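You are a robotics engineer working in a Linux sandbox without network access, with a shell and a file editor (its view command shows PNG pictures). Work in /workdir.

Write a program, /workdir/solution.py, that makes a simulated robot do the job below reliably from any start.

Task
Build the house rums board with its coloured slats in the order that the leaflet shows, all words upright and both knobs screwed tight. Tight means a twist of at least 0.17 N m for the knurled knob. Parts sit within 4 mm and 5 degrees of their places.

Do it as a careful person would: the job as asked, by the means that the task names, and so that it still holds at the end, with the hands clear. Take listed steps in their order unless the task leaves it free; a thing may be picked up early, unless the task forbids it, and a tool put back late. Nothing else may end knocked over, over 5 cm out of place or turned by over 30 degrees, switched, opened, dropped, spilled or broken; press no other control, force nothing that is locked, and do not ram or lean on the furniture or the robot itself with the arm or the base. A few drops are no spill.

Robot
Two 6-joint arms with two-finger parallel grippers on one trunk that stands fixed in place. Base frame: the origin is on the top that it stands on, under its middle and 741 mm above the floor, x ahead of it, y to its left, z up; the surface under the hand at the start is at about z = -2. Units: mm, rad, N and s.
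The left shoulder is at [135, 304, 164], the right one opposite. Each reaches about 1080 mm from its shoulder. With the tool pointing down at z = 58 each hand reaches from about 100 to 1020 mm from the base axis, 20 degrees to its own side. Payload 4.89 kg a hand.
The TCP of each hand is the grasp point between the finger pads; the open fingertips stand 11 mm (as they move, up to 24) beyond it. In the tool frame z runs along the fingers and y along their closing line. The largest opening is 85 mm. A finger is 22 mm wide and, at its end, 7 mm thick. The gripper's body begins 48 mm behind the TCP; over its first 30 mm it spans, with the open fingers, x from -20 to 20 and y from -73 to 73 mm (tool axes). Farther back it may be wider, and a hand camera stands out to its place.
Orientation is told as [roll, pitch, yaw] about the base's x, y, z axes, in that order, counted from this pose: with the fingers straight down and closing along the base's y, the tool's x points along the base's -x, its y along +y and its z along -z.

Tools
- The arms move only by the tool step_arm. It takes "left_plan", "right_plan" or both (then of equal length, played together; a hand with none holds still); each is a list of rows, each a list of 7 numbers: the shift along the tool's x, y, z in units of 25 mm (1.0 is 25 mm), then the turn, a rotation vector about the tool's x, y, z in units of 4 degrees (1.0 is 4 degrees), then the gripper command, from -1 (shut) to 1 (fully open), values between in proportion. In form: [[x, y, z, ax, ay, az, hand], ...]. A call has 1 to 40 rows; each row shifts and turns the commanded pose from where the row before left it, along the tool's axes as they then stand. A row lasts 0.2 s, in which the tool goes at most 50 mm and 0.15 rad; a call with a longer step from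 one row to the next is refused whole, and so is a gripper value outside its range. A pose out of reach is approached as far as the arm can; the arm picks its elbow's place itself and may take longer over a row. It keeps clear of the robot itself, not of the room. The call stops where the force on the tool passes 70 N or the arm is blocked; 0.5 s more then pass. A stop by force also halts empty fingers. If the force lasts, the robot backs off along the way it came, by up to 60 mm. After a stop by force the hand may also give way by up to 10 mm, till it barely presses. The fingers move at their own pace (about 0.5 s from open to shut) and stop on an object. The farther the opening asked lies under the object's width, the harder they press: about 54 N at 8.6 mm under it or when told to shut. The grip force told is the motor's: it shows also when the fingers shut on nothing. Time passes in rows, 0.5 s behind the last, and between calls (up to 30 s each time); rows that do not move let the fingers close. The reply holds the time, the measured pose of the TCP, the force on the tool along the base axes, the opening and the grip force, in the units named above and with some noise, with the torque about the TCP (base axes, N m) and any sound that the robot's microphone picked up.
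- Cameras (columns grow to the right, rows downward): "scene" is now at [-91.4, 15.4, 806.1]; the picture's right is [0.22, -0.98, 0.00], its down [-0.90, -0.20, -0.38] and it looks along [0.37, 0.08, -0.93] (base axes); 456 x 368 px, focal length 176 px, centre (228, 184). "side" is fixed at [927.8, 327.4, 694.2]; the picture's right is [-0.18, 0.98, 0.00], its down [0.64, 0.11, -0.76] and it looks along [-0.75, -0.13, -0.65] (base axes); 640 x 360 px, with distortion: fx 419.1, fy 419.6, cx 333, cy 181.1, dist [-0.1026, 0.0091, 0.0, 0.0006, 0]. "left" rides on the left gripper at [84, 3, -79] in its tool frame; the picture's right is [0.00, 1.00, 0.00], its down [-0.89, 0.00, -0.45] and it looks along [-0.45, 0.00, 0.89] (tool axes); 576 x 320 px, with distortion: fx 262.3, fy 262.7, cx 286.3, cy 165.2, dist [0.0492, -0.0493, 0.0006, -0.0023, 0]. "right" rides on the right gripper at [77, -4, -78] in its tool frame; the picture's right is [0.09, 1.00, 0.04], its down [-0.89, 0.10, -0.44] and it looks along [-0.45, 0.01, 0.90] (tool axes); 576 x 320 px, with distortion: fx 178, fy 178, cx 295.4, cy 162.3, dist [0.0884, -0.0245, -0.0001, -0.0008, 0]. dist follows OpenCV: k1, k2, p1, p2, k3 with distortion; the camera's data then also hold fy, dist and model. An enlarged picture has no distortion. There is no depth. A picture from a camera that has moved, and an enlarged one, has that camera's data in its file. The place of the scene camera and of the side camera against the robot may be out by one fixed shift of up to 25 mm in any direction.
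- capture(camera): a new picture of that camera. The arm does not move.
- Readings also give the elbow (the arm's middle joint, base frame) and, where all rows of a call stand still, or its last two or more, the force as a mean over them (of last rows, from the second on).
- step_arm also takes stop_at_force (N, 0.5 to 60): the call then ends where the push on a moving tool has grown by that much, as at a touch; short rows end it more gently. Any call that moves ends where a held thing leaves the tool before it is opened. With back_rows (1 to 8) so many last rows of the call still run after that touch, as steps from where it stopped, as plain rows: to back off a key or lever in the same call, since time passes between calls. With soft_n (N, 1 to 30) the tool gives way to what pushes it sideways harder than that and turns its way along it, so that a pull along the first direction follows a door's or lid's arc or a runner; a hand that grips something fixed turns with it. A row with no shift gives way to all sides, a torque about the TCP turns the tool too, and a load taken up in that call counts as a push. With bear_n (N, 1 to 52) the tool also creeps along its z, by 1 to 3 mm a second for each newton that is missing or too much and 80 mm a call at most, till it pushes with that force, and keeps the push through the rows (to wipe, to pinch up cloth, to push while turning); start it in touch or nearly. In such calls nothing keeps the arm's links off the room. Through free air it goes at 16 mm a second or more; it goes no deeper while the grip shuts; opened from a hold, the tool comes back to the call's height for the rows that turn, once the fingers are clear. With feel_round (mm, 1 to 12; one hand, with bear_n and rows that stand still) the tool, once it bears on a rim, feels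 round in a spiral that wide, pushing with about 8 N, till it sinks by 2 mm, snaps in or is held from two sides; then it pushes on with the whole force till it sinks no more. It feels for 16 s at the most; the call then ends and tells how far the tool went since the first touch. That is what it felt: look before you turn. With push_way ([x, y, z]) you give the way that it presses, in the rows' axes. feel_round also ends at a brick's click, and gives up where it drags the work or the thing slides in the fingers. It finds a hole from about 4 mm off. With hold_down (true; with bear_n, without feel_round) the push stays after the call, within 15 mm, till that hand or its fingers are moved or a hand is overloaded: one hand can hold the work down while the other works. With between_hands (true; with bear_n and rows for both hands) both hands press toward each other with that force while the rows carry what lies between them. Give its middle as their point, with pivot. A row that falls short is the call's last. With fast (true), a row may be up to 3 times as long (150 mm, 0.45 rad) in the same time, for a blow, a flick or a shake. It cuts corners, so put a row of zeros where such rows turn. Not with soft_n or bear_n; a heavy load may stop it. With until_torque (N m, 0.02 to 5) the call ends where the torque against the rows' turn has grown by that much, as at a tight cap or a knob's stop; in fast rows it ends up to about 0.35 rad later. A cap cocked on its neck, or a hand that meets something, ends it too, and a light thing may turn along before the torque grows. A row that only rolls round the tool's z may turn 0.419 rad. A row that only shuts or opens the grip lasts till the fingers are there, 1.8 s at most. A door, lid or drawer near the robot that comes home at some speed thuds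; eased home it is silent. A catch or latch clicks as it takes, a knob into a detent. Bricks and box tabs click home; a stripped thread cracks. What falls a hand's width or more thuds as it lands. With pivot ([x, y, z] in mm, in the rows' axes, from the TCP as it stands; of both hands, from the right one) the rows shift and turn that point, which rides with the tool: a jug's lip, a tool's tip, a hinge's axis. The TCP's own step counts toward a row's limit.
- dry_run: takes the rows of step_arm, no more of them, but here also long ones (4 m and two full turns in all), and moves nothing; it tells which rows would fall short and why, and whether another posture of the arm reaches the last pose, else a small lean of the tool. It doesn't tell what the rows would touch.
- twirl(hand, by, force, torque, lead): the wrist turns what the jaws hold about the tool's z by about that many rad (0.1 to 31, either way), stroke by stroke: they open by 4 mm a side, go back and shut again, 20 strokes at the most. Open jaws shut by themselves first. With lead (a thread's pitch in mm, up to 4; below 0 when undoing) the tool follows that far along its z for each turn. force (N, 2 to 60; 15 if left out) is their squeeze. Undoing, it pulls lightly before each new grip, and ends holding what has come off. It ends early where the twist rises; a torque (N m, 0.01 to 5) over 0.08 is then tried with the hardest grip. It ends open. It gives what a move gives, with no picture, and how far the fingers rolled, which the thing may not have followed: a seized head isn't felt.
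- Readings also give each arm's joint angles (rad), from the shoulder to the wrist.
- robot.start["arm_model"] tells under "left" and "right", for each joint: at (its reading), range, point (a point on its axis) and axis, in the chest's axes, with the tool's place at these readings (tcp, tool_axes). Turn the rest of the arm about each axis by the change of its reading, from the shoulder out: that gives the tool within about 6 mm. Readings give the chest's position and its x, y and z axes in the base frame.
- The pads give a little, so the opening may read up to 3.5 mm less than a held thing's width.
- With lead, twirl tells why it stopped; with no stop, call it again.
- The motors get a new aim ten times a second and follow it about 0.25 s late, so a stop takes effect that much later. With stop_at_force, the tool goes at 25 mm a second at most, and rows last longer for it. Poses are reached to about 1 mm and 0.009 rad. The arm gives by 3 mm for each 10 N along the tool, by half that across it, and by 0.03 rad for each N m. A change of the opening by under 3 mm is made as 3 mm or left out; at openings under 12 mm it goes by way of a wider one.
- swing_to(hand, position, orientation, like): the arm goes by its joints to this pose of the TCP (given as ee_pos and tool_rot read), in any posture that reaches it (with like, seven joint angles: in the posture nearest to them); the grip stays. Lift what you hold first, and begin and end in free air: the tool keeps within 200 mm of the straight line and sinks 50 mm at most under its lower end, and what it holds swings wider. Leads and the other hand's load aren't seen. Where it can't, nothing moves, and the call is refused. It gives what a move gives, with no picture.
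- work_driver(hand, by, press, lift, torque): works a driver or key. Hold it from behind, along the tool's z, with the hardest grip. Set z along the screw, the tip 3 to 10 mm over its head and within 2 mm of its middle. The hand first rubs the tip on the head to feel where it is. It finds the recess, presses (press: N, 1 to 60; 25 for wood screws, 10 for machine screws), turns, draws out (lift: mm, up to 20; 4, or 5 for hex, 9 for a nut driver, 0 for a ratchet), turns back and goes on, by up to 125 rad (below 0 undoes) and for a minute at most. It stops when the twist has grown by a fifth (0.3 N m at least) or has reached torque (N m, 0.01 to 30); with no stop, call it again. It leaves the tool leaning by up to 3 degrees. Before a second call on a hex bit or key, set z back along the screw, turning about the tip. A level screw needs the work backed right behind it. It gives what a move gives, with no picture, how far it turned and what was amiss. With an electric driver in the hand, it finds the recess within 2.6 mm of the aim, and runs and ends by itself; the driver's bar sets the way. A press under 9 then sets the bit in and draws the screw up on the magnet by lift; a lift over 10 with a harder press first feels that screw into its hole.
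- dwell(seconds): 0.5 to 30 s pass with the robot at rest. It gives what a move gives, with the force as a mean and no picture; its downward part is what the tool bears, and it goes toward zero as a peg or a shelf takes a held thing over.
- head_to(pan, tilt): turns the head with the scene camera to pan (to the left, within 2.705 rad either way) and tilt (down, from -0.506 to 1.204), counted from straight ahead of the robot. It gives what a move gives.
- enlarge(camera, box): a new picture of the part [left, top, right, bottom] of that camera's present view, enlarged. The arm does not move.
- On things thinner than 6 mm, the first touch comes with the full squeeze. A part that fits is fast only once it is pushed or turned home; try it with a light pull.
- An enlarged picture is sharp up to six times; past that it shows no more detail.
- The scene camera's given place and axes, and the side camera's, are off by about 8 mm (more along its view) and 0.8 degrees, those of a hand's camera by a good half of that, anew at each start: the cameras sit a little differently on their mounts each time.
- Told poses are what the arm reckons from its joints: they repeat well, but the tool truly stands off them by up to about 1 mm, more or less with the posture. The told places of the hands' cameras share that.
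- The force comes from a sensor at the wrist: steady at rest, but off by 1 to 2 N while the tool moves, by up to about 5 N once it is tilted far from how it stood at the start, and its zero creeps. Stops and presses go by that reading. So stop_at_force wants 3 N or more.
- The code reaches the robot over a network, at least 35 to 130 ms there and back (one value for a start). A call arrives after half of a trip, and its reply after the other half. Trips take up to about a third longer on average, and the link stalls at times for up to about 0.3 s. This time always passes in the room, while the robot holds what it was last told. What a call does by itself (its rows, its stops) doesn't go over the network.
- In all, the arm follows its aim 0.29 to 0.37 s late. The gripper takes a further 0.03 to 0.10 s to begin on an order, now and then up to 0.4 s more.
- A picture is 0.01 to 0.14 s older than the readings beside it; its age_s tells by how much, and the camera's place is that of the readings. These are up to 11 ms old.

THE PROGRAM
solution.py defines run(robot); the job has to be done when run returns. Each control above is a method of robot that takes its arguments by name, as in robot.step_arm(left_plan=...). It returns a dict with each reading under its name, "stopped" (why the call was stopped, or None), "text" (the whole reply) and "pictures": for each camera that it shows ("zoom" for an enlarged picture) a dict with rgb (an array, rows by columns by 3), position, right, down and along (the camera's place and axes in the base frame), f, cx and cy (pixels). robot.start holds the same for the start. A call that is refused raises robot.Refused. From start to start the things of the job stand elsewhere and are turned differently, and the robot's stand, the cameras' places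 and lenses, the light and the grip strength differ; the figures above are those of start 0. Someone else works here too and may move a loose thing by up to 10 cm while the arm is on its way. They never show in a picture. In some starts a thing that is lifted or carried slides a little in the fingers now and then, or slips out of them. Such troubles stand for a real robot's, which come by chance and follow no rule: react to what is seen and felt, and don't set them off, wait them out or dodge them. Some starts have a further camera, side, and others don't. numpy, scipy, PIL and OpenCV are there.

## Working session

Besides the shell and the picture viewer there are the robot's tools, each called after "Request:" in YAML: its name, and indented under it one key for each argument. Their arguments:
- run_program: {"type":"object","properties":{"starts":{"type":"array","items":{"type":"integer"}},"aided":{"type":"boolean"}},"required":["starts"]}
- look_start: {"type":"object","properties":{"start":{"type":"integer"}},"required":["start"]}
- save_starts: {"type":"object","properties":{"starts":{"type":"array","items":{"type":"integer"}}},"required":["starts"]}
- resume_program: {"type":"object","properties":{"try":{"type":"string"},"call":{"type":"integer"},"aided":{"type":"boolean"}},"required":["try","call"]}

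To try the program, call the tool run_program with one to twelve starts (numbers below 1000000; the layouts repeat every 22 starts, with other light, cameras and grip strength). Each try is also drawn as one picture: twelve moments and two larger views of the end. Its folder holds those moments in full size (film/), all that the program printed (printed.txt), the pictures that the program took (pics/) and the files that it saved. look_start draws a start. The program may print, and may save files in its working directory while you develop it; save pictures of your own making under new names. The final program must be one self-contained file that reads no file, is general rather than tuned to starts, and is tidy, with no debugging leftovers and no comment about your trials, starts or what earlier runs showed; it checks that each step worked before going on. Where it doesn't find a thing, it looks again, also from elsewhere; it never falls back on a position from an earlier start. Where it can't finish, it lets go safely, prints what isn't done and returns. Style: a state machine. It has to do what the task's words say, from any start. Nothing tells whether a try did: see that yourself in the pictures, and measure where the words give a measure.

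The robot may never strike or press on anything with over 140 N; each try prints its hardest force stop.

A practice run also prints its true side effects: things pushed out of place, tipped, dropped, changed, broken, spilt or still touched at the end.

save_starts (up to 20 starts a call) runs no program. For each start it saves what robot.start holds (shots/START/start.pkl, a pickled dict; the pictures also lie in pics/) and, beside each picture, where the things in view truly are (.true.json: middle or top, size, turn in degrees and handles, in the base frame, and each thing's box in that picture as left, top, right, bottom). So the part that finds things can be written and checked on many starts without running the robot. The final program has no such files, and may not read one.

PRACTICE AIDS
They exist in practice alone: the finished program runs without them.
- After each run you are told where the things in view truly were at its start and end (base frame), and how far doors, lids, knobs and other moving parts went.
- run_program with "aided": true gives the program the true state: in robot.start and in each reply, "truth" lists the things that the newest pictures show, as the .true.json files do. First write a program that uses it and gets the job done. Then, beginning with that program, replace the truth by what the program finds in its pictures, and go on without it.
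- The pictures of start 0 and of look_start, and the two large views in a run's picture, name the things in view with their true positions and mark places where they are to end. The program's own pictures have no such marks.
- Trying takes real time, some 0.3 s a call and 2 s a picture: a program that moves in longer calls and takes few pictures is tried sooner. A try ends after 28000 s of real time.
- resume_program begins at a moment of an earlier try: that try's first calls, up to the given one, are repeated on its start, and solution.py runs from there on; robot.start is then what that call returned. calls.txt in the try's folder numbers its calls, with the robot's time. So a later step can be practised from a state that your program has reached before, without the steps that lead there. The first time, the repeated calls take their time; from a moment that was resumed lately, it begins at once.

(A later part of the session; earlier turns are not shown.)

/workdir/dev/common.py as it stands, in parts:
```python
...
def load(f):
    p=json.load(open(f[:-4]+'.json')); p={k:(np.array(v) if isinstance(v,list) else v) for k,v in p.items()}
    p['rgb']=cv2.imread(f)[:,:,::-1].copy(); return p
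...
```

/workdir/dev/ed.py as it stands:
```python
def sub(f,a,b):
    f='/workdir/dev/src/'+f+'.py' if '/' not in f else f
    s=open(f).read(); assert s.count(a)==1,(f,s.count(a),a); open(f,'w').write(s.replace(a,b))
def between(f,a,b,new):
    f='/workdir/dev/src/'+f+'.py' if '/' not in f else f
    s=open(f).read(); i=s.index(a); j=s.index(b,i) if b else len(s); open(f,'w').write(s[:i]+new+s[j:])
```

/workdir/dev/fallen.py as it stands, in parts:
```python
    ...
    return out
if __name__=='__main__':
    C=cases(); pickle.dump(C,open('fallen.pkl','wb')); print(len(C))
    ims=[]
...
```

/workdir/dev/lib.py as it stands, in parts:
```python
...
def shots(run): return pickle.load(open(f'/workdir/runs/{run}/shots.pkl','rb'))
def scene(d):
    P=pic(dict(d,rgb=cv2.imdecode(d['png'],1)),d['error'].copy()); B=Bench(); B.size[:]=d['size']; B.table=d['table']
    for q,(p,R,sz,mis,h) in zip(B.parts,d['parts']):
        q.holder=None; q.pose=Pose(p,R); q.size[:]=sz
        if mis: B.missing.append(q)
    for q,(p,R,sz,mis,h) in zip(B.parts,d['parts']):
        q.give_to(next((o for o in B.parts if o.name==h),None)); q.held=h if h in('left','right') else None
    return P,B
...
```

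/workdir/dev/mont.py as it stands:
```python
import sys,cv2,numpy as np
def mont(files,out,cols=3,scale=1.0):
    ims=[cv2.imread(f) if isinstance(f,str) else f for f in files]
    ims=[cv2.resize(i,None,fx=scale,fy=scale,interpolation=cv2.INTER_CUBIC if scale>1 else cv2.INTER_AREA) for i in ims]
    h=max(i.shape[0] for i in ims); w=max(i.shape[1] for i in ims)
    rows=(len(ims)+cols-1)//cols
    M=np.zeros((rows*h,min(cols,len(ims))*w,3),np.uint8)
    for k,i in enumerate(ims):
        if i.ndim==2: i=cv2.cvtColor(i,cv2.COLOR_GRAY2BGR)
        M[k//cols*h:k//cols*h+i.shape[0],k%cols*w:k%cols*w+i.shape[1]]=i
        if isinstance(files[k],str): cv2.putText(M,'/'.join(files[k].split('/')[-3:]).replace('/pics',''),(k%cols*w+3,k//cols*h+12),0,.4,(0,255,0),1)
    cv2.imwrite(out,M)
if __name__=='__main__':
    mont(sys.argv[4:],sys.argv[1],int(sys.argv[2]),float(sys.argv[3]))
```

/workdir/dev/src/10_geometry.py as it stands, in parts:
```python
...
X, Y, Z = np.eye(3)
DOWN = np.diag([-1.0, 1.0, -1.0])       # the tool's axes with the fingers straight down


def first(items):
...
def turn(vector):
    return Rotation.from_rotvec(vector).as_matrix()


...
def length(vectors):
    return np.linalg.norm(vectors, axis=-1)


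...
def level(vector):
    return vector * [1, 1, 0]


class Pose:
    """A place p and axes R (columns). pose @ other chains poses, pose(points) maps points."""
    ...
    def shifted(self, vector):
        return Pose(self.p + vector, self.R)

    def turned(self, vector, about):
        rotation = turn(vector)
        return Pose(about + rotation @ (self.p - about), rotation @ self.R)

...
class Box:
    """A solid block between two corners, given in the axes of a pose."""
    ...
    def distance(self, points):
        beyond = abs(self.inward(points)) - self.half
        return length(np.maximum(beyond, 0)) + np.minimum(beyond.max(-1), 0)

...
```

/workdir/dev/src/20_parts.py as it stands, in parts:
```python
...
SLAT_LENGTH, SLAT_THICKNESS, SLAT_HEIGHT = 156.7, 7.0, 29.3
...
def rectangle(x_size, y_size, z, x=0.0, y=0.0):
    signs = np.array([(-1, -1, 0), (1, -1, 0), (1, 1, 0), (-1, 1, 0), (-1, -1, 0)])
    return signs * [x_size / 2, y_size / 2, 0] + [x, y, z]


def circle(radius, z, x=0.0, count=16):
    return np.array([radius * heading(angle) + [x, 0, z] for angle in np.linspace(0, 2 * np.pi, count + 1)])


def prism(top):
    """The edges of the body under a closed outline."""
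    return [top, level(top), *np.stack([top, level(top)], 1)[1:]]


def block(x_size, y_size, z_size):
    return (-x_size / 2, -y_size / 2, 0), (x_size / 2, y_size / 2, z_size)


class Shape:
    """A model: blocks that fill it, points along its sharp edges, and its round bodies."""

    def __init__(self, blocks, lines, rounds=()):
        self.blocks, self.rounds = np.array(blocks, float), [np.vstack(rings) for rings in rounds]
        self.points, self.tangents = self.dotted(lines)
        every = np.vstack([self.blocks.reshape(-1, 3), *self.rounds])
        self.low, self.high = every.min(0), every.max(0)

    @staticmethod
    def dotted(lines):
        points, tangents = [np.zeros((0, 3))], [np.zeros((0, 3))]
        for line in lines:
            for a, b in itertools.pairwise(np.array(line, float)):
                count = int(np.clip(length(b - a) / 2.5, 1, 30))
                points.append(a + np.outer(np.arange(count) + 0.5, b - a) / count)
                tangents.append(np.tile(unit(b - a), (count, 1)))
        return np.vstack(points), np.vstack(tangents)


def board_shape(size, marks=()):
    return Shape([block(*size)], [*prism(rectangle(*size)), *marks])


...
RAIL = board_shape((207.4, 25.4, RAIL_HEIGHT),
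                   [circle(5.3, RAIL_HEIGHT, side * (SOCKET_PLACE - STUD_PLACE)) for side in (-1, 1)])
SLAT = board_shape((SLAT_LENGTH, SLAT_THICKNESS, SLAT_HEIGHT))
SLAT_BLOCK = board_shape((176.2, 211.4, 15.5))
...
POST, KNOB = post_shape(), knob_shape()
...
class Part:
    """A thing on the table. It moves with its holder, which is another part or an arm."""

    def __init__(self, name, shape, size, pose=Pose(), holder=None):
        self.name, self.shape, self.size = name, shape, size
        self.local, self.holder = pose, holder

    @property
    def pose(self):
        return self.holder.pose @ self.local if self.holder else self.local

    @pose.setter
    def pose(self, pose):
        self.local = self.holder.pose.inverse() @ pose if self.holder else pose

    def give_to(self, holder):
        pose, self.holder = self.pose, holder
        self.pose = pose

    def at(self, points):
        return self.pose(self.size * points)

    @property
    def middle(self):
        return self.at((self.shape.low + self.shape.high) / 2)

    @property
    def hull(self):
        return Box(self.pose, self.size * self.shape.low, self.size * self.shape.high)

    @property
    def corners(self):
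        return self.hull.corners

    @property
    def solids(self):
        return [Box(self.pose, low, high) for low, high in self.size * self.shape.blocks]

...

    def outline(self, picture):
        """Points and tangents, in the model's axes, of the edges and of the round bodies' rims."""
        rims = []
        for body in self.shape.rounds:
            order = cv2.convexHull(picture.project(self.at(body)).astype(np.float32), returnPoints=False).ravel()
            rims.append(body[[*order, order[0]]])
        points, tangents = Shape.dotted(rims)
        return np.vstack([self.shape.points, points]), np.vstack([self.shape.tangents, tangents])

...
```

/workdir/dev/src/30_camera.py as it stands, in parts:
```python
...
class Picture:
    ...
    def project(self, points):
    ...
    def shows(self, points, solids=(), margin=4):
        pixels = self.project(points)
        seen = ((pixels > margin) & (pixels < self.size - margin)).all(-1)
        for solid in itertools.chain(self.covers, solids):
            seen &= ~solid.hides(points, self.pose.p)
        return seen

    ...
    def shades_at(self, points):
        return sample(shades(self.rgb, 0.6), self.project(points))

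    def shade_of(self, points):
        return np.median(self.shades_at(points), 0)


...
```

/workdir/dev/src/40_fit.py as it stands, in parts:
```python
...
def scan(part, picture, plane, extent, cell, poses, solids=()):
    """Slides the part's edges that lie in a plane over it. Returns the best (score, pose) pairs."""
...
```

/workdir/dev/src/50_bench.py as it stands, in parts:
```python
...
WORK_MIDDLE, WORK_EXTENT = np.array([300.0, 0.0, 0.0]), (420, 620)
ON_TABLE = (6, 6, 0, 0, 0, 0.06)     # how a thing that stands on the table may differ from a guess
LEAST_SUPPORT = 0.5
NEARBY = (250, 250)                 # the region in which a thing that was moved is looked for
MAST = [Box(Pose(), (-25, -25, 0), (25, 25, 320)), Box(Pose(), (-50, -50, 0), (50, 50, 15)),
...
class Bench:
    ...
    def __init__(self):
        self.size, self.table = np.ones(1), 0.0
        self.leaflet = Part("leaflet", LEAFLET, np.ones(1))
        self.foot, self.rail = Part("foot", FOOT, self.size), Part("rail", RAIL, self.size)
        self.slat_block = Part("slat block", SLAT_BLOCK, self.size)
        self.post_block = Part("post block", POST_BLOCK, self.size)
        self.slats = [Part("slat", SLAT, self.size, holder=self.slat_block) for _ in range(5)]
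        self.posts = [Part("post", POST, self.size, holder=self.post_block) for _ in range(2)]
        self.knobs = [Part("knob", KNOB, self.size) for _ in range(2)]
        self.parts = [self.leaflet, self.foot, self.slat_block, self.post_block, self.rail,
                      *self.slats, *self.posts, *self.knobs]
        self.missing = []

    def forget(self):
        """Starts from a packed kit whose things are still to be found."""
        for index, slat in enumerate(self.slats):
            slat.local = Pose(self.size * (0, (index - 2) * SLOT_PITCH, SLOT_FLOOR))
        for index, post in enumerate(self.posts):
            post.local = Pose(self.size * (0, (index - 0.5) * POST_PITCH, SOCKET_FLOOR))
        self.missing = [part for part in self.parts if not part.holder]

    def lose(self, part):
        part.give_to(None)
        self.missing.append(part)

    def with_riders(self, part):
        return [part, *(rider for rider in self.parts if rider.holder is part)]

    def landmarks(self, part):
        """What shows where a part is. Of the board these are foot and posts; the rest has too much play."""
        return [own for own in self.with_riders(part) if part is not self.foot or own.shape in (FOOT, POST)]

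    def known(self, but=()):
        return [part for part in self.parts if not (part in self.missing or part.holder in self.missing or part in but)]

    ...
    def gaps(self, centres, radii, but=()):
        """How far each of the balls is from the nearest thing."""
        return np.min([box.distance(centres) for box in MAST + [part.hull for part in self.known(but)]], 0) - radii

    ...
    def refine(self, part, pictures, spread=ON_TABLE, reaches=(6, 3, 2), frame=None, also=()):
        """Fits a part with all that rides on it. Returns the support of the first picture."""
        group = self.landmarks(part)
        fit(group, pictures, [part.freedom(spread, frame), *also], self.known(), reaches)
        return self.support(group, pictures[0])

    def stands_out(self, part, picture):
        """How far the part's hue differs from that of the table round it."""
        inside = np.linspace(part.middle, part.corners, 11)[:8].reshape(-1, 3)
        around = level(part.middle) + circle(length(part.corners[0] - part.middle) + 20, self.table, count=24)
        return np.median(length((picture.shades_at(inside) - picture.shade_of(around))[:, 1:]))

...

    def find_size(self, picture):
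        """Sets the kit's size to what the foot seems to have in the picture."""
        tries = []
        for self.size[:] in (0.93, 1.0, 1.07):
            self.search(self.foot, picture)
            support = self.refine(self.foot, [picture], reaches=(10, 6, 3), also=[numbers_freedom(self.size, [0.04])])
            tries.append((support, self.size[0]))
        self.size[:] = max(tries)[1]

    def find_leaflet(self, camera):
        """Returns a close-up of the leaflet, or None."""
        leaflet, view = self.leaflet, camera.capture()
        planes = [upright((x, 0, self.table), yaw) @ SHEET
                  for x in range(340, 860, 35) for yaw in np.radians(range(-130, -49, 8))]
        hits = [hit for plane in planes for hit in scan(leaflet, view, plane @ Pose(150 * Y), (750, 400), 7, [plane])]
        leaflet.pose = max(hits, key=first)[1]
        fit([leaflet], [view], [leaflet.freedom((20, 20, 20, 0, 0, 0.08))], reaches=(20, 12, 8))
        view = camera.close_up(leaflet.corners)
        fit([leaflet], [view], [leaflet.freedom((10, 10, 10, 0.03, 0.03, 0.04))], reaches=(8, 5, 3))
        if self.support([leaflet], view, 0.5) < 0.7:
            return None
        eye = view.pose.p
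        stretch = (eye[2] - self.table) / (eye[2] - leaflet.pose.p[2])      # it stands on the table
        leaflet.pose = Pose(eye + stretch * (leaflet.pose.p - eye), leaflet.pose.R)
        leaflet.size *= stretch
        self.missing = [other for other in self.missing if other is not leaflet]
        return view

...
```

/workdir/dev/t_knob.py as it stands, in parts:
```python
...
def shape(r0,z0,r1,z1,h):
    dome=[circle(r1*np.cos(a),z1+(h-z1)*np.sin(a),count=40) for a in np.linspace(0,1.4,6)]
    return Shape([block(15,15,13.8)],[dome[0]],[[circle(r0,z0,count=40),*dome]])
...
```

```bash
cd /workdir
cd dev; cp -r src old/src_v2; python3 - <<'E'
from ed import *
sub('10_geometry','''DOWN = np.diag([-1.0, 1.0, -1.0])       # the tool's axes with the fingers straight down
''','''DOWN = np.diag([-1.0, 1.0, -1.0])       # the tool's axes with the fingers straight down
CUBE_TURNS = Rotation.create_group("O").as_matrix().round()
''')
between('20_parts','class Shape:','    @staticmethod','''class Shape:
    """A model: blocks that fill it, points along its sharp edges, and its round bodies.

    sure is the share of its outline that a picture must bear out for it to count as seen.
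    """

    def __init__(self, blocks, lines, rounds=(), sure=0.5):
        self.blocks, self.rounds = np.array(blocks, float), [np.vstack(rings) for rings in rounds]
        self.points, self.tangents = self.dotted(lines)
        self.bounds = np.array([*self.blocks, *((body.min(0), body.max(0)) for body in self.rounds)])
        self.low, self.high = self.bounds.min((0, 1)), self.bounds.max((0, 1))
        self.core = np.array([self.blocks.min((0, 1)), self.blocks.max((0, 1))])
        self.sure = sure

''')
sub('20_parts','''def board_shape(size, marks=()):
    return Shape([block(*size)], [*prism(rectangle(*size)), *marks])''','''def board_shape(size, marks=(), sure=0.5):
    return Shape([block(*size)], [*prism(rectangle(*size)), *marks], sure=sure)''')
sub('20_parts','''(SOCKET_PLACE - STUD_PLACE)) for side in (-1, 1)])
SLAT = board_shape((SLAT_LENGTH, SLAT_THICKNESS, SLAT_HEIGHT))''','''(SOCKET_PLACE - STUD_PLACE)) for side in (-1, 1)], sure=0.55)
SLAT = board_shape((SLAT_LENGTH, SLAT_THICKNESS, SLAT_HEIGHT), sure=0.65)''')
sub('20_parts','''        self.local, self.holder = pose, holder
''','''        self.local, self.holder = pose, holder
        self.shade = None       # as the head's camera first saw it
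''')
sub('20_parts','''        return self.at((self.shape.low + self.shape.high) / 2)

    @property
    def hull(self):
        return Box(self.pose, self.size * self.shape.low, self.size * self.shape.high)

    @property
    def corners(self):
        return self.hull.corners
''','''        return self.at(self.shape.core.mean(0))

    @property
    def up(self):
        """That one of its own axes, with its sign, which points up most."""
        axis = np.argmax(abs(self.pose.R[2]))
        return np.sign(self.pose.R[2, axis]) * np.eye(3)[axis]

    @property
    def top(self):
        """The plane of its upper face."""
        low, high = self.shape.core
        return Pose(self.at((low + high + self.up * (high - low)) / 2), turn(np.cross(Z, self.pose.R @ self.up)))

    @property
    def corners(self):
        return Box(self.pose, self.size * self.shape.low, self.size * self.shape.high).corners

    @property
    def hulls(self):
        return [Box(self.pose, low, high) for low, high in self.size * self.shape.bounds]
''')
sub('20_parts','''    def outline(self, picture):''','''    @property
    def flesh(self):
        """Some points within the part."""
        low, high = self.shape.core
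        return self.at(low + (high - low) * list(itertools.product((0.08, 0.2, 0.5, 0.8, 0.92), repeat=3)))

    def lay(self, axes, height):
        """Turns the part about its middle, and brings its lowest corner to the height."""
        self.pose = Pose(self.middle, axes) @ Pose(-self.size * self.shape.core.mean(0))
        self.pose = self.pose.shifted((height - self.corners[:, 2].min()) * Z)

    def outline(self, picture):''')
sub('50_bench','MAST + [part.hull for part in self.known(but)]','MAST + [hull for part in self.known(but) for hull in part.hulls]')
between('50_bench','    def stands_out(','    def find_size(','''    def hue_gap(self, part, picture, shade):
        """How far the hue where the part is taken to be differs from that of the shade."""
        points = part.flesh[picture.shows(part.flesh, self.solids(self.with_riders(part)))]
        return np.median(length((picture.shades_at(points) - shade)[:, 1:])) if len(points) else np.nan

    def merit(self, part, picture):
        """The support for a part that is looked for. It must stand free, and a loose piece must have its own hue."""
        if any(solid.distance(part.middle) < -3 for solid in self.solids(self.with_riders(part))):
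            return 0
        support = self.support(self.landmarks(part), picture, 0.45)
        if part in self.fallen:
            return support - max(0, np.nan_to_num(self.hue_gap(part, picture, part.shade), nan=1) - 0.15)
        around = level(part.middle) + circle(length(part.corners[0] - part.middle) + 20, self.table, count=24)
        return support * (self.hue_gap(part, picture, picture.shade_of(around)) > (0.25 if part.shape is KNOB else 0.08))

    def search(self, part, picture, middle=WORK_MIDDLE, extent=WORK_EXTENT):
        """Slides and turns a thing, as it lies, to its best place in a region. Returns the merit of that place."""
        part.pose = part.pose.shifted(level(middle - part.middle))
        top, best = part.top, (0, part.pose)
        yaws = [0] if part.shape is KNOB else np.radians(np.arange(-90, 90, 2.5))
        poses = [part.pose.turned(yaw * top.R[:, 2], top.p) for yaw in yaws]
        others = [] if part in self.fallen else self.solids(self.with_riders(part))
        for _, part.pose in scan(part, picture, top, extent, 1.5 if part.shape is KNOB else 2.5, poses, others):
            self.refine(part, [picture], ASLANT if part in self.fallen else ON_TABLE, (6, 5, 3, 2))
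            best = max(best, (self.merit(part, picture), part.pose), key=first)
        merit, part.pose = best
        return merit

    def settle(self, part, tries):
        """Takes the best of the (merit, pose) pairs, if it is good enough. Else the part keeps the first pose."""
        merit, pose = max(tries, key=first)
        found = merit >= part.shape.sure
        part.pose = pose if found else tries[0][1]
        if found:
            self.missing.discard(part)
        return found

    def find(self, part, picture, *region):
        """Looks for a missing thing: upright on the table, or, if it fell, on any side and on other things too."""
        tries, postures = [(0, part.pose)], [(0, 0)]
        if part in self.fallen:
            postures = itertools.product([0] if part.shape is KNOB else [0, np.pi / 2], RESTING_HEIGHTS)
        for roll, height in postures:
            part.lay(turn(roll * X), self.table + height)
            tries.append((self.search(part, picture, *region), part.pose))
        return self.settle(part, tries)

    def track(self, part, picture):
        """Finds a thing where it was, or near there if it has been moved."""
        tries = [(0, part.pose), (self.refine(part, [picture]) + 0.05, part.pose)]
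        return self.settle(part, [*tries, (self.search(part, picture, part.middle, NEARBY), part.pose)])

''')
sub('50_bench','''LEAST_SUPPORT = 0.5
''','''ASLANT = (6, 6, 4, 0.06, 0.06, 0.06)     # the same for a part that fell
RESTING_HEIGHTS = (0, 16, 38)       # of the table, the slat block, and the foot or the post block
LEAST_SUPPORT = 0.5
''')
sub('50_bench','''        self.missing = []
''','''        self.missing, self.fallen = set(), set()
''')
sub('50_bench','self.missing = [part for part in self.parts if not part.holder]','self.missing = {part for part in self.parts if not part.holder}')
sub('50_bench','self.missing.append(part)','self.missing.add(part)')
sub('50_bench','self.missing = [other for other in self.missing if other is not leaflet]','self.missing.discard(leaflet)')
sub('/workdir/dev/lib.py','B.missing.append(q)','B.missing.add(q)')
E
cat > t_fall.py <<'E'
from lib import *
from multiprocessing import Pool
cv2.setNumThreads(1)
C=pickle.load(open('fallen.pkl','rb'))
def setup(c):
    S=shots(c['run']); P0,B0=scene([d for d in S if d['state']=='read'][-1]); M0=scene([d for d in S if d['state']=='survey' and len(d['png'])>300000][0])[0]
    P,B=scene(c['mosaic']); key=c['state'].split()[-1]
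    last=[d for d in S if d['n']<c['mosaic']['n'] and d['state'].startswith('grasp')][-1]
    i=[k for k,(a,b) in enumerate(zip(last['parts'],c['mosaic']['parts'])) if b[3] and not a[3]][0]
    part=B.parts[i]; q=B0.parts[i]; pts=q.flesh[M0.shows(q.flesh,B0.solids([q]))]; part.shade=M0.shade_of(pts); B.fallen.add(part)
    z=scene(c['views'][0])[0]; ts=[t for t in c['mosaic']['truth']+c['views'][0]['truth'] if t['name'][:4]==key]
    t=min(ts,key=lambda t:length(z.project(np.array(t['centre']))-z.size/2))
    return P,B,part,t,ts
def centre(p): return p.at((p.shape.low+p.shape.high)/2)
def one(k):
    c=C[k]; P,B,part,t,ts=setup(c); t0=time.process_time(); was=part.middle
    f=B.find(part,P); e=min((centre(part)-u['centre'] for u in ts),key=length)
    return k,f,part.pose.p,part.pose.R,'%d %s %s tilt %d found %d merit %.2f hue %.2f err %s up %s t %.0f'%(k,c['run'][4:],c['state'][7:],t['tilt'],f,B.merit(part,P),B.hue_gap(part,P,part.shade),e.round(),part.up,time.process_time()-t0),length(e[:2])
if __name__=='__main__':
    R=Pool(12).map(one,range(len(C)),1); pickle.dump(R,open('fall1.pkl','wb'))
    for r in R:
        if not r[1] or r[5]>15: print(r[4])
    print(sum(r[1] and r[5]<=15 for r in R),len(R))
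E
nproc; export OMP_NUM_THREADS=1 OPENBLAS_NUM_THREADS=1; time python3 t_fall.py
```

```text
2
0 start0 post 1 groo tilt 16 found 1 merit 0.51 hue 0.17 err [118. 529. -86.] up [0. 1. 0.] t 7
1 start0 post 2 groo tilt 0 found 1 merit 0.54 hue 0.10 err [117. 528. -86.] up [0. 1. 0.] t 7
2 start0 slat 1 bana tilt 90 found 0 merit -0.83 hue 1.26 err [ -16. -199.  284.] up [0. 0. 1.] t 8
6 start11 post 1 groo tilt 0 found 1 merit 0.70 hue 0.08 err [-63. 164. -67.] up [0. 1. 0.] t 7
7 start11 post 2 groo tilt 90 found 1 merit 0.70 hue 0.10 err [-63. 164. -66.] up [0. 1. 0.] t 7
12 start14 post 1 groo tilt 0 found 0 merit -0.54 hue 0.90 err [123. 293. 283.] up [0. 0. 1.] t 7
13 start14 post 2 groo tilt 101 found 1 merit 0.52 hue 0.22 err [ 27. -19.  20.] up [0. 1. 0.] t 7
37 start18 slat 5 hibi tilt 0 found 0 merit -0.64 hue 1.00 err [ -6. -12. 254.] up [0. 0. 1.] t 8
47 start21 post 1 groo tilt 104 found 1 merit 0.57 hue 0.12 err [126. 234. -66.] up [0. 1. 0.] t 7
54 start3 slat 2 hibi tilt 90 found 1 merit 0.74 hue 0.12 err [-14.  -9.  23.] up [0. 1. 0.] t 8
55 start3 slat 3 coco tilt 90 found 1 merit 0.77 hue 0.15 err [-212. -227.   29.] up [0. 1. 0.] t 8
59 start4 slat 1 mint tilt 92 found 0 merit -0.12 hue 0.45 err [-206. -376.  292.] up [0. 0. 1.] t 8
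61 start4 slat 4 bana tilt 0 found 1 merit 0.69 hue 0.30 err [ 13.   9. -15.] up [0. 0. 1.] t 8
64 start5 post 1 groo tilt 90 found 1 merit 0.56 hue 0.29 err [  2. -41.   8.] up [0. 1. 0.] t 7
71 start6 slat 1 bana tilt 90 found 0 merit -0.78 hue 1.19 err [ -62. -158.  292.] up [0. 0. 1.] t 8
72 start6 slat 2 coff tilt 88 found 0 merit -0.34 hue 0.68 err [ -44. -190.  280.] up [0. 0. 1.] t 8
74 start6 slat 4 hibi tilt 0 found 0 merit -0.62 hue 0.94 err [ 118. -247.  273.] up [0. 0. 1.] t 8
62 79
real	3m59.968s
user	7m50.845s
sys	0m2.929s
```

```bash
cd /workdir && ls -la dev dev/src && wc -l dev/src/*
```

```text
dev:
total 121256
drwxr-xr-x 5 agent agent      4096 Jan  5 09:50 .
drwxr-xr-x 8 agent agent      4096 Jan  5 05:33 ..
-rw-r--r-- 1 agent agent      2358 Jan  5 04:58 base0.py
-rw-r--r-- 1 agent agent      3225 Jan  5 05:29 base1.py
-rwxr-xr-x 1 agent agent       141 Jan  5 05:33 build.sh
-rw-r--r-- 1 agent agent     12585 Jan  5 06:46 cal.pkl
-rw-r--r-- 1 agent agent      1777 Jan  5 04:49 common.py
drwxr-xr-x 2 agent agent      4096 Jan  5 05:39 data
-rw-r--r-- 1 agent agent       353 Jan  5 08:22 ed.py
-rw-r--r-- 1 agent agent       762 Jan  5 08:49 endstate.py
-rw-r--r-- 1 agent agent     25271 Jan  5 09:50 fall1.pkl
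-rw-r--r-- 1 agent agent 118973536 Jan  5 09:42 fallen.pkl
-rw-r--r-- 1 agent agent       971 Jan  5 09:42 fallen.py
-rw-r--r-- 1 agent agent      2659 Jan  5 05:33 h_collect.py
-rw-r--r-- 1 agent agent      4415 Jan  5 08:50 h_debug.py
-rw-r--r-- 1 agent agent      2832 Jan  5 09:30 h_drop.py
-rw-r--r-- 1 agent agent      1095 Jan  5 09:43 h_dry.py
-rw-r--r-- 1 agent agent      1488 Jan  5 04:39 lay.py
-rw-r--r-- 1 agent agent     87617 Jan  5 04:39 lay1.png
-rw-r--r-- 1 agent agent     87110 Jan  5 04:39 lay2.png
-rw-r--r-- 1 agent agent      4522 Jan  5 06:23 leaf.pkl
-rwxr-xr-x 1 agent agent       301 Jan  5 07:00 lg.sh
-rw-r--r-- 1 agent agent      2257 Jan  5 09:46 lib.py
-rw-r--r-- 1 agent agent   2244112 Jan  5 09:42 m.png
-rw-r--r-- 1 agent agent   2500006 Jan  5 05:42 m2.png
-rw-r--r-- 1 agent agent       842 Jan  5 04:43 mont.py
drwxr-xr-x 4 agent agent      4096 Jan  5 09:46 old
-rw-r--r-- 1 agent agent      1882 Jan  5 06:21 scene_err.pkl
-rw-r--r-- 1 agent agent       416 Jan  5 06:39 sh.py
-rw-r--r-- 1 agent agent       407 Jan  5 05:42 show.py
drwxr-xr-x 2 agent agent      4096 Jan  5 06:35 src
-rw-r--r-- 1 agent agent      1542 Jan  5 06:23 t.py
-rw-r--r-- 1 agent agent      1575 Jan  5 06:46 t_cal.py
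-rw-r--r-- 1 agent agent      1565 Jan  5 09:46 t_fall.py
-rw-r--r-- 1 agent agent       977 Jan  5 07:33 t_finger.py
-rw-r--r-- 1 agent agent       847 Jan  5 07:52 t_finger2.py
-rw-r--r-- 1 agent agent       916 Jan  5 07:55 t_finger3.py
-rw-r--r-- 1 agent agent      1528 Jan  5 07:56 t_finger4.py
-rw-r--r-- 1 agent agent      1386 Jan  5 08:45 t_knob.py
-rw-r--r-- 1 agent agent      1069 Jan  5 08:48 t_knob2.py
-rw-r--r-- 1 agent agent       698 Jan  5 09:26 t_plan.py
-rw-r--r-- 1 agent agent      1574 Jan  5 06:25 t_survey.py
-rw-r--r-- 1 agent agent      2248 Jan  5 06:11 t_tune.py
-rw-r--r-- 1 agent agent     60507 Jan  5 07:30 v1_solution.py

dev/src:
total 96
drwxr-xr-x 2 agent agent  4096 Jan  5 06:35 .
drwxr-xr-x 5 agent agent  4096 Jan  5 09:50 ..
-rw-r--r-- 1 agent agent  3801 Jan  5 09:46 10_geometry.py
-rw-r--r-- 1 agent agent  7740 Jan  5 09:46 20_parts.py
-rw-r--r-- 1 agent agent  6937 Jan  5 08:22 30_camera.py
-rw-r--r-- 1 agent agent  7779 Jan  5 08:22 40_fit.py
-rw-r--r-- 1 agent agent 10259 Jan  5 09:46 50_bench.py
-rw-r--r-- 1 agent agent  9989 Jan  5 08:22 60_arm.py
-rw-r--r-- 1 agent agent  5356 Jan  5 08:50 70_steps.py
-rw-r--r-- 1 agent agent 25056 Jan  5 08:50 80_job.py
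  124 dev/src/10_geometry.py
  181 dev/src/20_parts.py
  154 dev/src/30_camera.py
  139 dev/src/40_fit.py
  182 dev/src/50_bench.py
  216 dev/src/60_arm.py
  125 dev/src/70_steps.py
  502 dev/src/80_job.py
 1623 total
```

```bash
cd /workdir && cat dev/src/00* dev/src/10_geometry.py dev/src/20_parts.py 2>/dev/null
```

```text
"""Builds the house rums board: two posts, five slats in the leaflet's order, the rail, two knobs.

Every part is a small solid model whose edges are matched to the pictures. The head camera gives
the rough places, the hand cameras the exact ones. One arm works at a time while the other stands
upright, out of the way. The job itself is the state machine in class Job. Units: mm, rad, N.
"""
import itertools
from collections import namedtuple
from contextlib import suppress

import cv2
import numpy as np
from scipy import ndimage
from scipy.optimize import linear_sum_assignment
from scipy.spatial.transform import Rotation

# ------------------------------------------------------------------------------------ geometry

X, Y, Z = np.eye(3)
DOWN = np.diag([-1.0, 1.0, -1.0])       # the tool's axes with the fingers straight down
CUBE_TURNS = Rotation.create_group("O").as_matrix().round()


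def first(items):
    return items[0]


def turn(vector):
    return Rotation.from_rotvec(vector).as_matrix()


def turn_vector(matrix):
    return Rotation.from_matrix(matrix).as_rotvec()


def heading(angle):
    return np.array([np.cos(angle), np.sin(angle), 0.0])


def wrap(angle):
    return (angle + np.pi) % (2 * np.pi) - np.pi


def length(vectors):
    return np.linalg.norm(vectors, axis=-1)


def unit(vectors):
    return vectors / np.maximum(length(vectors), 1e-9)[..., None]


def level(vector):
    return vector * [1, 1, 0]


class Pose:
    """A place p and axes R (columns). pose @ other chains poses, pose(points) maps points."""

    def __init__(self, p=(0, 0, 0), R=np.eye(3)):
        self.p, self.R = np.array(p, float), np.array(R, float)

    def __matmul__(self, other):
        return Pose(self(other.p), self.R @ other.R)

    def __call__(self, points):
        return np.asarray(points, float) @ self.R.T + self.p

    def inverse(self):
        return Pose(-self.R.T @ self.p, self.R.T)

    def shifted(self, vector):
        return Pose(self.p + vector, self.R)

    def turned(self, vector, about):
        rotation = turn(vector)
        return Pose(about + rotation @ (self.p - about), rotation @ self.R)

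    def toward(self, other, share):
        return Pose(self.p + share * (other.p - self.p),
                    self.R @ turn(share * turn_vector(self.R.T @ other.R)))

    def angle_to(self, other):
        return length(turn_vector(self.R.T @ other.R))

    @property
    def yaw(self):
        return np.arctan2(self.R[1, 0], self.R[0, 0])


def upright(place, yaw=0.0):
    return Pose(place, turn(yaw * Z))


def fingers_down(place, yaw=0.0, lean=0.0):
    """A pose of the tool. It leans about the line along which the fingers close."""
    return Pose(place, turn(yaw * Z) @ turn(lean * Y) @ DOWN)


class Box:
    """A solid block between two corners, given in the axes of a pose."""

    def __init__(self, pose, low, high):
        low, high = np.array(low, float), np.array(high, float)
        self.inward = (pose @ Pose((low + high) / 2)).inverse()
        self.half = abs(high - low) / 2

    @property
    def corners(self):
        return self.inward.inverse()(self.half * list(itertools.product((-1, 1), repeat=3)))

    def distance(self, points):
        beyond = abs(self.inward(points)) - self.half
        return length(np.maximum(beyond, 0)) + np.minimum(beyond.max(-1), 0)

    def hides(self, points, eye):
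        """Which of the points the block hides from the eye; those on its near faces stay seen."""
        start = self.inward(eye)
        ray = self.inward(points) - start
        ray[abs(ray) < 1e-9] = 1e-9
        a, b = (0.15 - self.half - start) / ray, (self.half - 0.15 - start) / ray
        enter, leave = np.minimum(a, b).max(-1), np.maximum(a, b).min(-1)
        return (enter < leave) & (enter < 1) & (leave > 0)


# --------------------------------------------------------------------------------------- parts
# Measures of a kit of size 1. A part's origin is the middle of its underside.

FOOT_HEIGHT, SOCKET_PLACE, SOCKET_FLOOR = 41.1, 83.7, 7.6
POST_HEIGHT, STUD_TOP, STUD_PLACE = 182.0, 221.0, -3.8
SLAT_LENGTH, SLAT_THICKNESS, SLAT_HEIGHT = 156.7, 7.0, 29.3
SLOT_PITCH, SLOT_FLOOR, POST_PITCH = 43.0, 6.5, 71.0
RAIL_HEIGHT, KNOB_HEIGHT, KNOB_WIDTH = 29.3, 18.8, 24.0


def rectangle(x_size, y_size, z, x=0.0, y=0.0):
    signs = np.array([(-1, -1, 0), (1, -1, 0), (1, 1, 0), (-1, 1, 0), (-1, -1, 0)])
    return signs * [x_size / 2, y_size / 2, 0] + [x, y, z]


def circle(radius, z, x=0.0, count=16):
    return np.array([radius * heading(angle) + [x, 0, z] for angle in np.linspace(0, 2 * np.pi, count + 1)])


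def prism(top):
    """The edges of the body under a closed outline."""
    return [top, level(top), *np.stack([top, level(top)], 1)[1:]]


def block(x_size, y_size, z_size):
    return (-x_size / 2, -y_size / 2, 0), (x_size / 2, y_size / 2, z_size)


class Shape:
    """A model: blocks that fill it, points along its sharp edges, and its round bodies.

    sure is the share of its outline that a picture must bear out for it to count as seen.
    """

    def __init__(self, blocks, lines, rounds=(), sure=0.5):
        self.blocks, self.rounds = np.array(blocks, float), [np.vstack(rings) for rings in rounds]
        self.points, self.tangents = self.dotted(lines)
        self.bounds = np.array([*self.blocks, *((body.min(0), body.max(0)) for body in self.rounds)])
        self.low, self.high = self.bounds.min((0, 1)), self.bounds.max((0, 1))
        self.core = np.array([self.blocks.min((0, 1)), self.blocks.max((0, 1))])
        self.sure = sure

    @staticmethod
    def dotted(lines):
        points, tangents = [np.zeros((0, 3))], [np.zeros((0, 3))]
        for line in lines:
            for a, b in itertools.pairwise(np.array(line, float)):
                count = int(np.clip(length(b - a) / 2.5, 1, 30))
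                points.append(a + np.outer(np.arange(count) + 0.5, b - a) / count)
                tangents.append(np.tile(unit(b - a), (count, 1)))
        return np.vstack(points), np.vstack(tangents)


def board_shape(size, marks=(), sure=0.5):
    return Shape([block(*size)], [*prism(rectangle(*size)), *marks], sure=sure)


def post_shape():
    """The groove faces +x and widens at the top."""
    def section(groove, floor, z):
        half = [(-11.5, 10.75), (11.5, 10.75), (11.5, groove), (floor, groove)]
        return np.array([(x, y, z) for x, y in half] + [(x, -y, z) for x, y in half[::-1]] + [(*half[0], z)])

    bottom, neck, top = section(4.1, 3.5, 0), section(4.1, 3.5, POST_HEIGHT - 10), section(6.2, 2.3, POST_HEIGHT)
    edges = [(bottom[index], (neck if index in (2, 5) else top)[index]) for index in (0, 1, 2, 5, 6, 7)]
    blocks = [(bottom[7], (2.3, *top[0, 1:])), ((-11.5, 4.1, 0), top[1]), ((-11.5, -4.1, 0), top[6])]
    stud = [circle(radius, z, STUD_PLACE) for radius, z in ((2.85, POST_HEIGHT), (2.85, STUD_TOP - 1), (2, STUD_TOP))]
    return Shape(blocks, [bottom, top, *edges], [stud])


def knob_shape():
    dome = [circle(12.25 * np.cos(angle), 13.9 + (KNOB_HEIGHT - 14.1) * np.sin(angle), count=40)
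            for angle in np.linspace(0, 1.4, 6)]
    return Shape([block(15, 15, 13.9)], [dome[0]], [[circle(12.25, 4.3, count=40), *dome]])


FOOT = board_shape((244.8, 94.0, FOOT_HEIGHT),
                   [rectangle(24.5, 22.5, FOOT_HEIGHT, side * SOCKET_PLACE) for side in (-1, 1)])
RAIL = board_shape((207.4, 25.4, RAIL_HEIGHT),
                   [circle(5.3, RAIL_HEIGHT, side * (SOCKET_PLACE - STUD_PLACE)) for side in (-1, 1)], sure=0.55)
SLAT = board_shape((SLAT_LENGTH, SLAT_THICKNESS, SLAT_HEIGHT), sure=0.65)
SLAT_BLOCK = board_shape((176.2, 211.4, 15.5))
POST_BLOCK = board_shape((70.5, 137.0, 35.2))
POST, KNOB = post_shape(), knob_shape()

# The leaflet leans back. SHEET maps its printed side, from the middle of the lower edge on.
SHEET = Pose(R=turn(np.radians(61) * X))
LEAFLET = Shape([((-210, 0, -4), (210, 303, 0))], [rectangle(420, 303, 0, 0, 151.5), rectangle(137, 52, 0, 125.5, 46)])

# The rims of the open finger pads as the hand's camera sees them, in the tool's axes.
PAD_RIMS = np.array([[(-8, 42.5, 9.2), (8, 42.5, 9.2)], [(11, 43, 6.85), (11, 48.5, 6.85)],
                     [(13.4, 42.5, 4), (13.4, 42.5, -22)], [(-9.75, 42.5, 4), (-9.75, 42.5, -22)]])
PADS = Shape([block(1, 1, 1)], [*PAD_RIMS, *PAD_RIMS * [1, -1, 1]])


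class Part:
    """A thing on the table. It moves with its holder, which is another part or an arm."""

    def __init__(self, name, shape, size, pose=Pose(), holder=None):
        self.name, self.shape, self.size = name, shape, size
        self.local, self.holder = pose, holder
        self.shade = None       # as the head's camera first saw it

    @property
    def pose(self):
        return self.holder.pose @ self.local if self.holder else self.local

    @pose.setter
    def pose(self, pose):
        self.local = self.holder.pose.inverse() @ pose if self.holder else pose

    def give_to(self, holder):
        pose, self.holder = self.pose, holder
        self.pose = pose

    def at(self, points):
        return self.pose(self.size * points)

    @property
    def middle(self):
        return self.at(self.shape.core.mean(0))

    @property
    def up(self):
        """That one of its own axes, with its sign, which points up most."""
        axis = np.argmax(abs(self.pose.R[2]))
        return np.sign(self.pose.R[2, axis]) * np.eye(3)[axis]

    @property
    def top(self):
        """The plane of its upper face."""
        low, high = self.shape.core
        return Pose(self.at((low + high + self.up * (high - low)) / 2), turn(np.cross(Z, self.pose.R @ self.up)))

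    @property
    def corners(self):
        return Box(self.pose, self.size * self.shape.low, self.size * self.shape.high).corners

    @property
    def hulls(self):
        return [Box(self.pose, low, high) for low, high in self.size * self.shape.bounds]

    @property
    def solids(self):
        return [Box(self.pose, low, high) for low, high in self.size * self.shape.blocks]

    @property
    def skin(self):
        """Some points all over the part, in its own axes."""
        return self.size * self.shape.points[::5]

    @property
    def flesh(self):
        """Some points within the part."""
        low, high = self.shape.core
        return self.at(low + (high - low) * list(itertools.product((0.08, 0.2, 0.5, 0.8, 0.92), repeat=3)))

    def lay(self, axes, height):
        """Turns the part about its middle, and brings its lowest corner to the height."""
        self.pose = Pose(self.middle, axes) @ Pose(-self.size * self.shape.core.mean(0))
        self.pose = self.pose.shifted((height - self.corners[:, 2].min()) * Z)

    def outline(self, picture):
        """Points and tangents, in the model's axes, of the edges and of the round bodies' rims."""
        rims = []
        for body in self.shape.rounds:
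            order = cv2.convexHull(picture.project(self.at(body)).astype(np.float32), returnPoints=False).ravel()
            rims.append(body[[*order, order[0]]])
        points, tangents = Shape.dotted(rims)
        return np.vstack([self.shape.points, points]), np.vstack([self.shape.tangents, tangents])

    def freedom(self, spread, frame=None):
        """For a fit: the part may shift and turn, in the frame's axes, by about these six amounts."""
        frame = frame or Pose(self.middle)
        relative = frame.inverse() @ self.pose

        def apply(values):
            self.pose = frame @ Pose(values[:3], turn(values[3:])) @ relative
        return apply, spread
```

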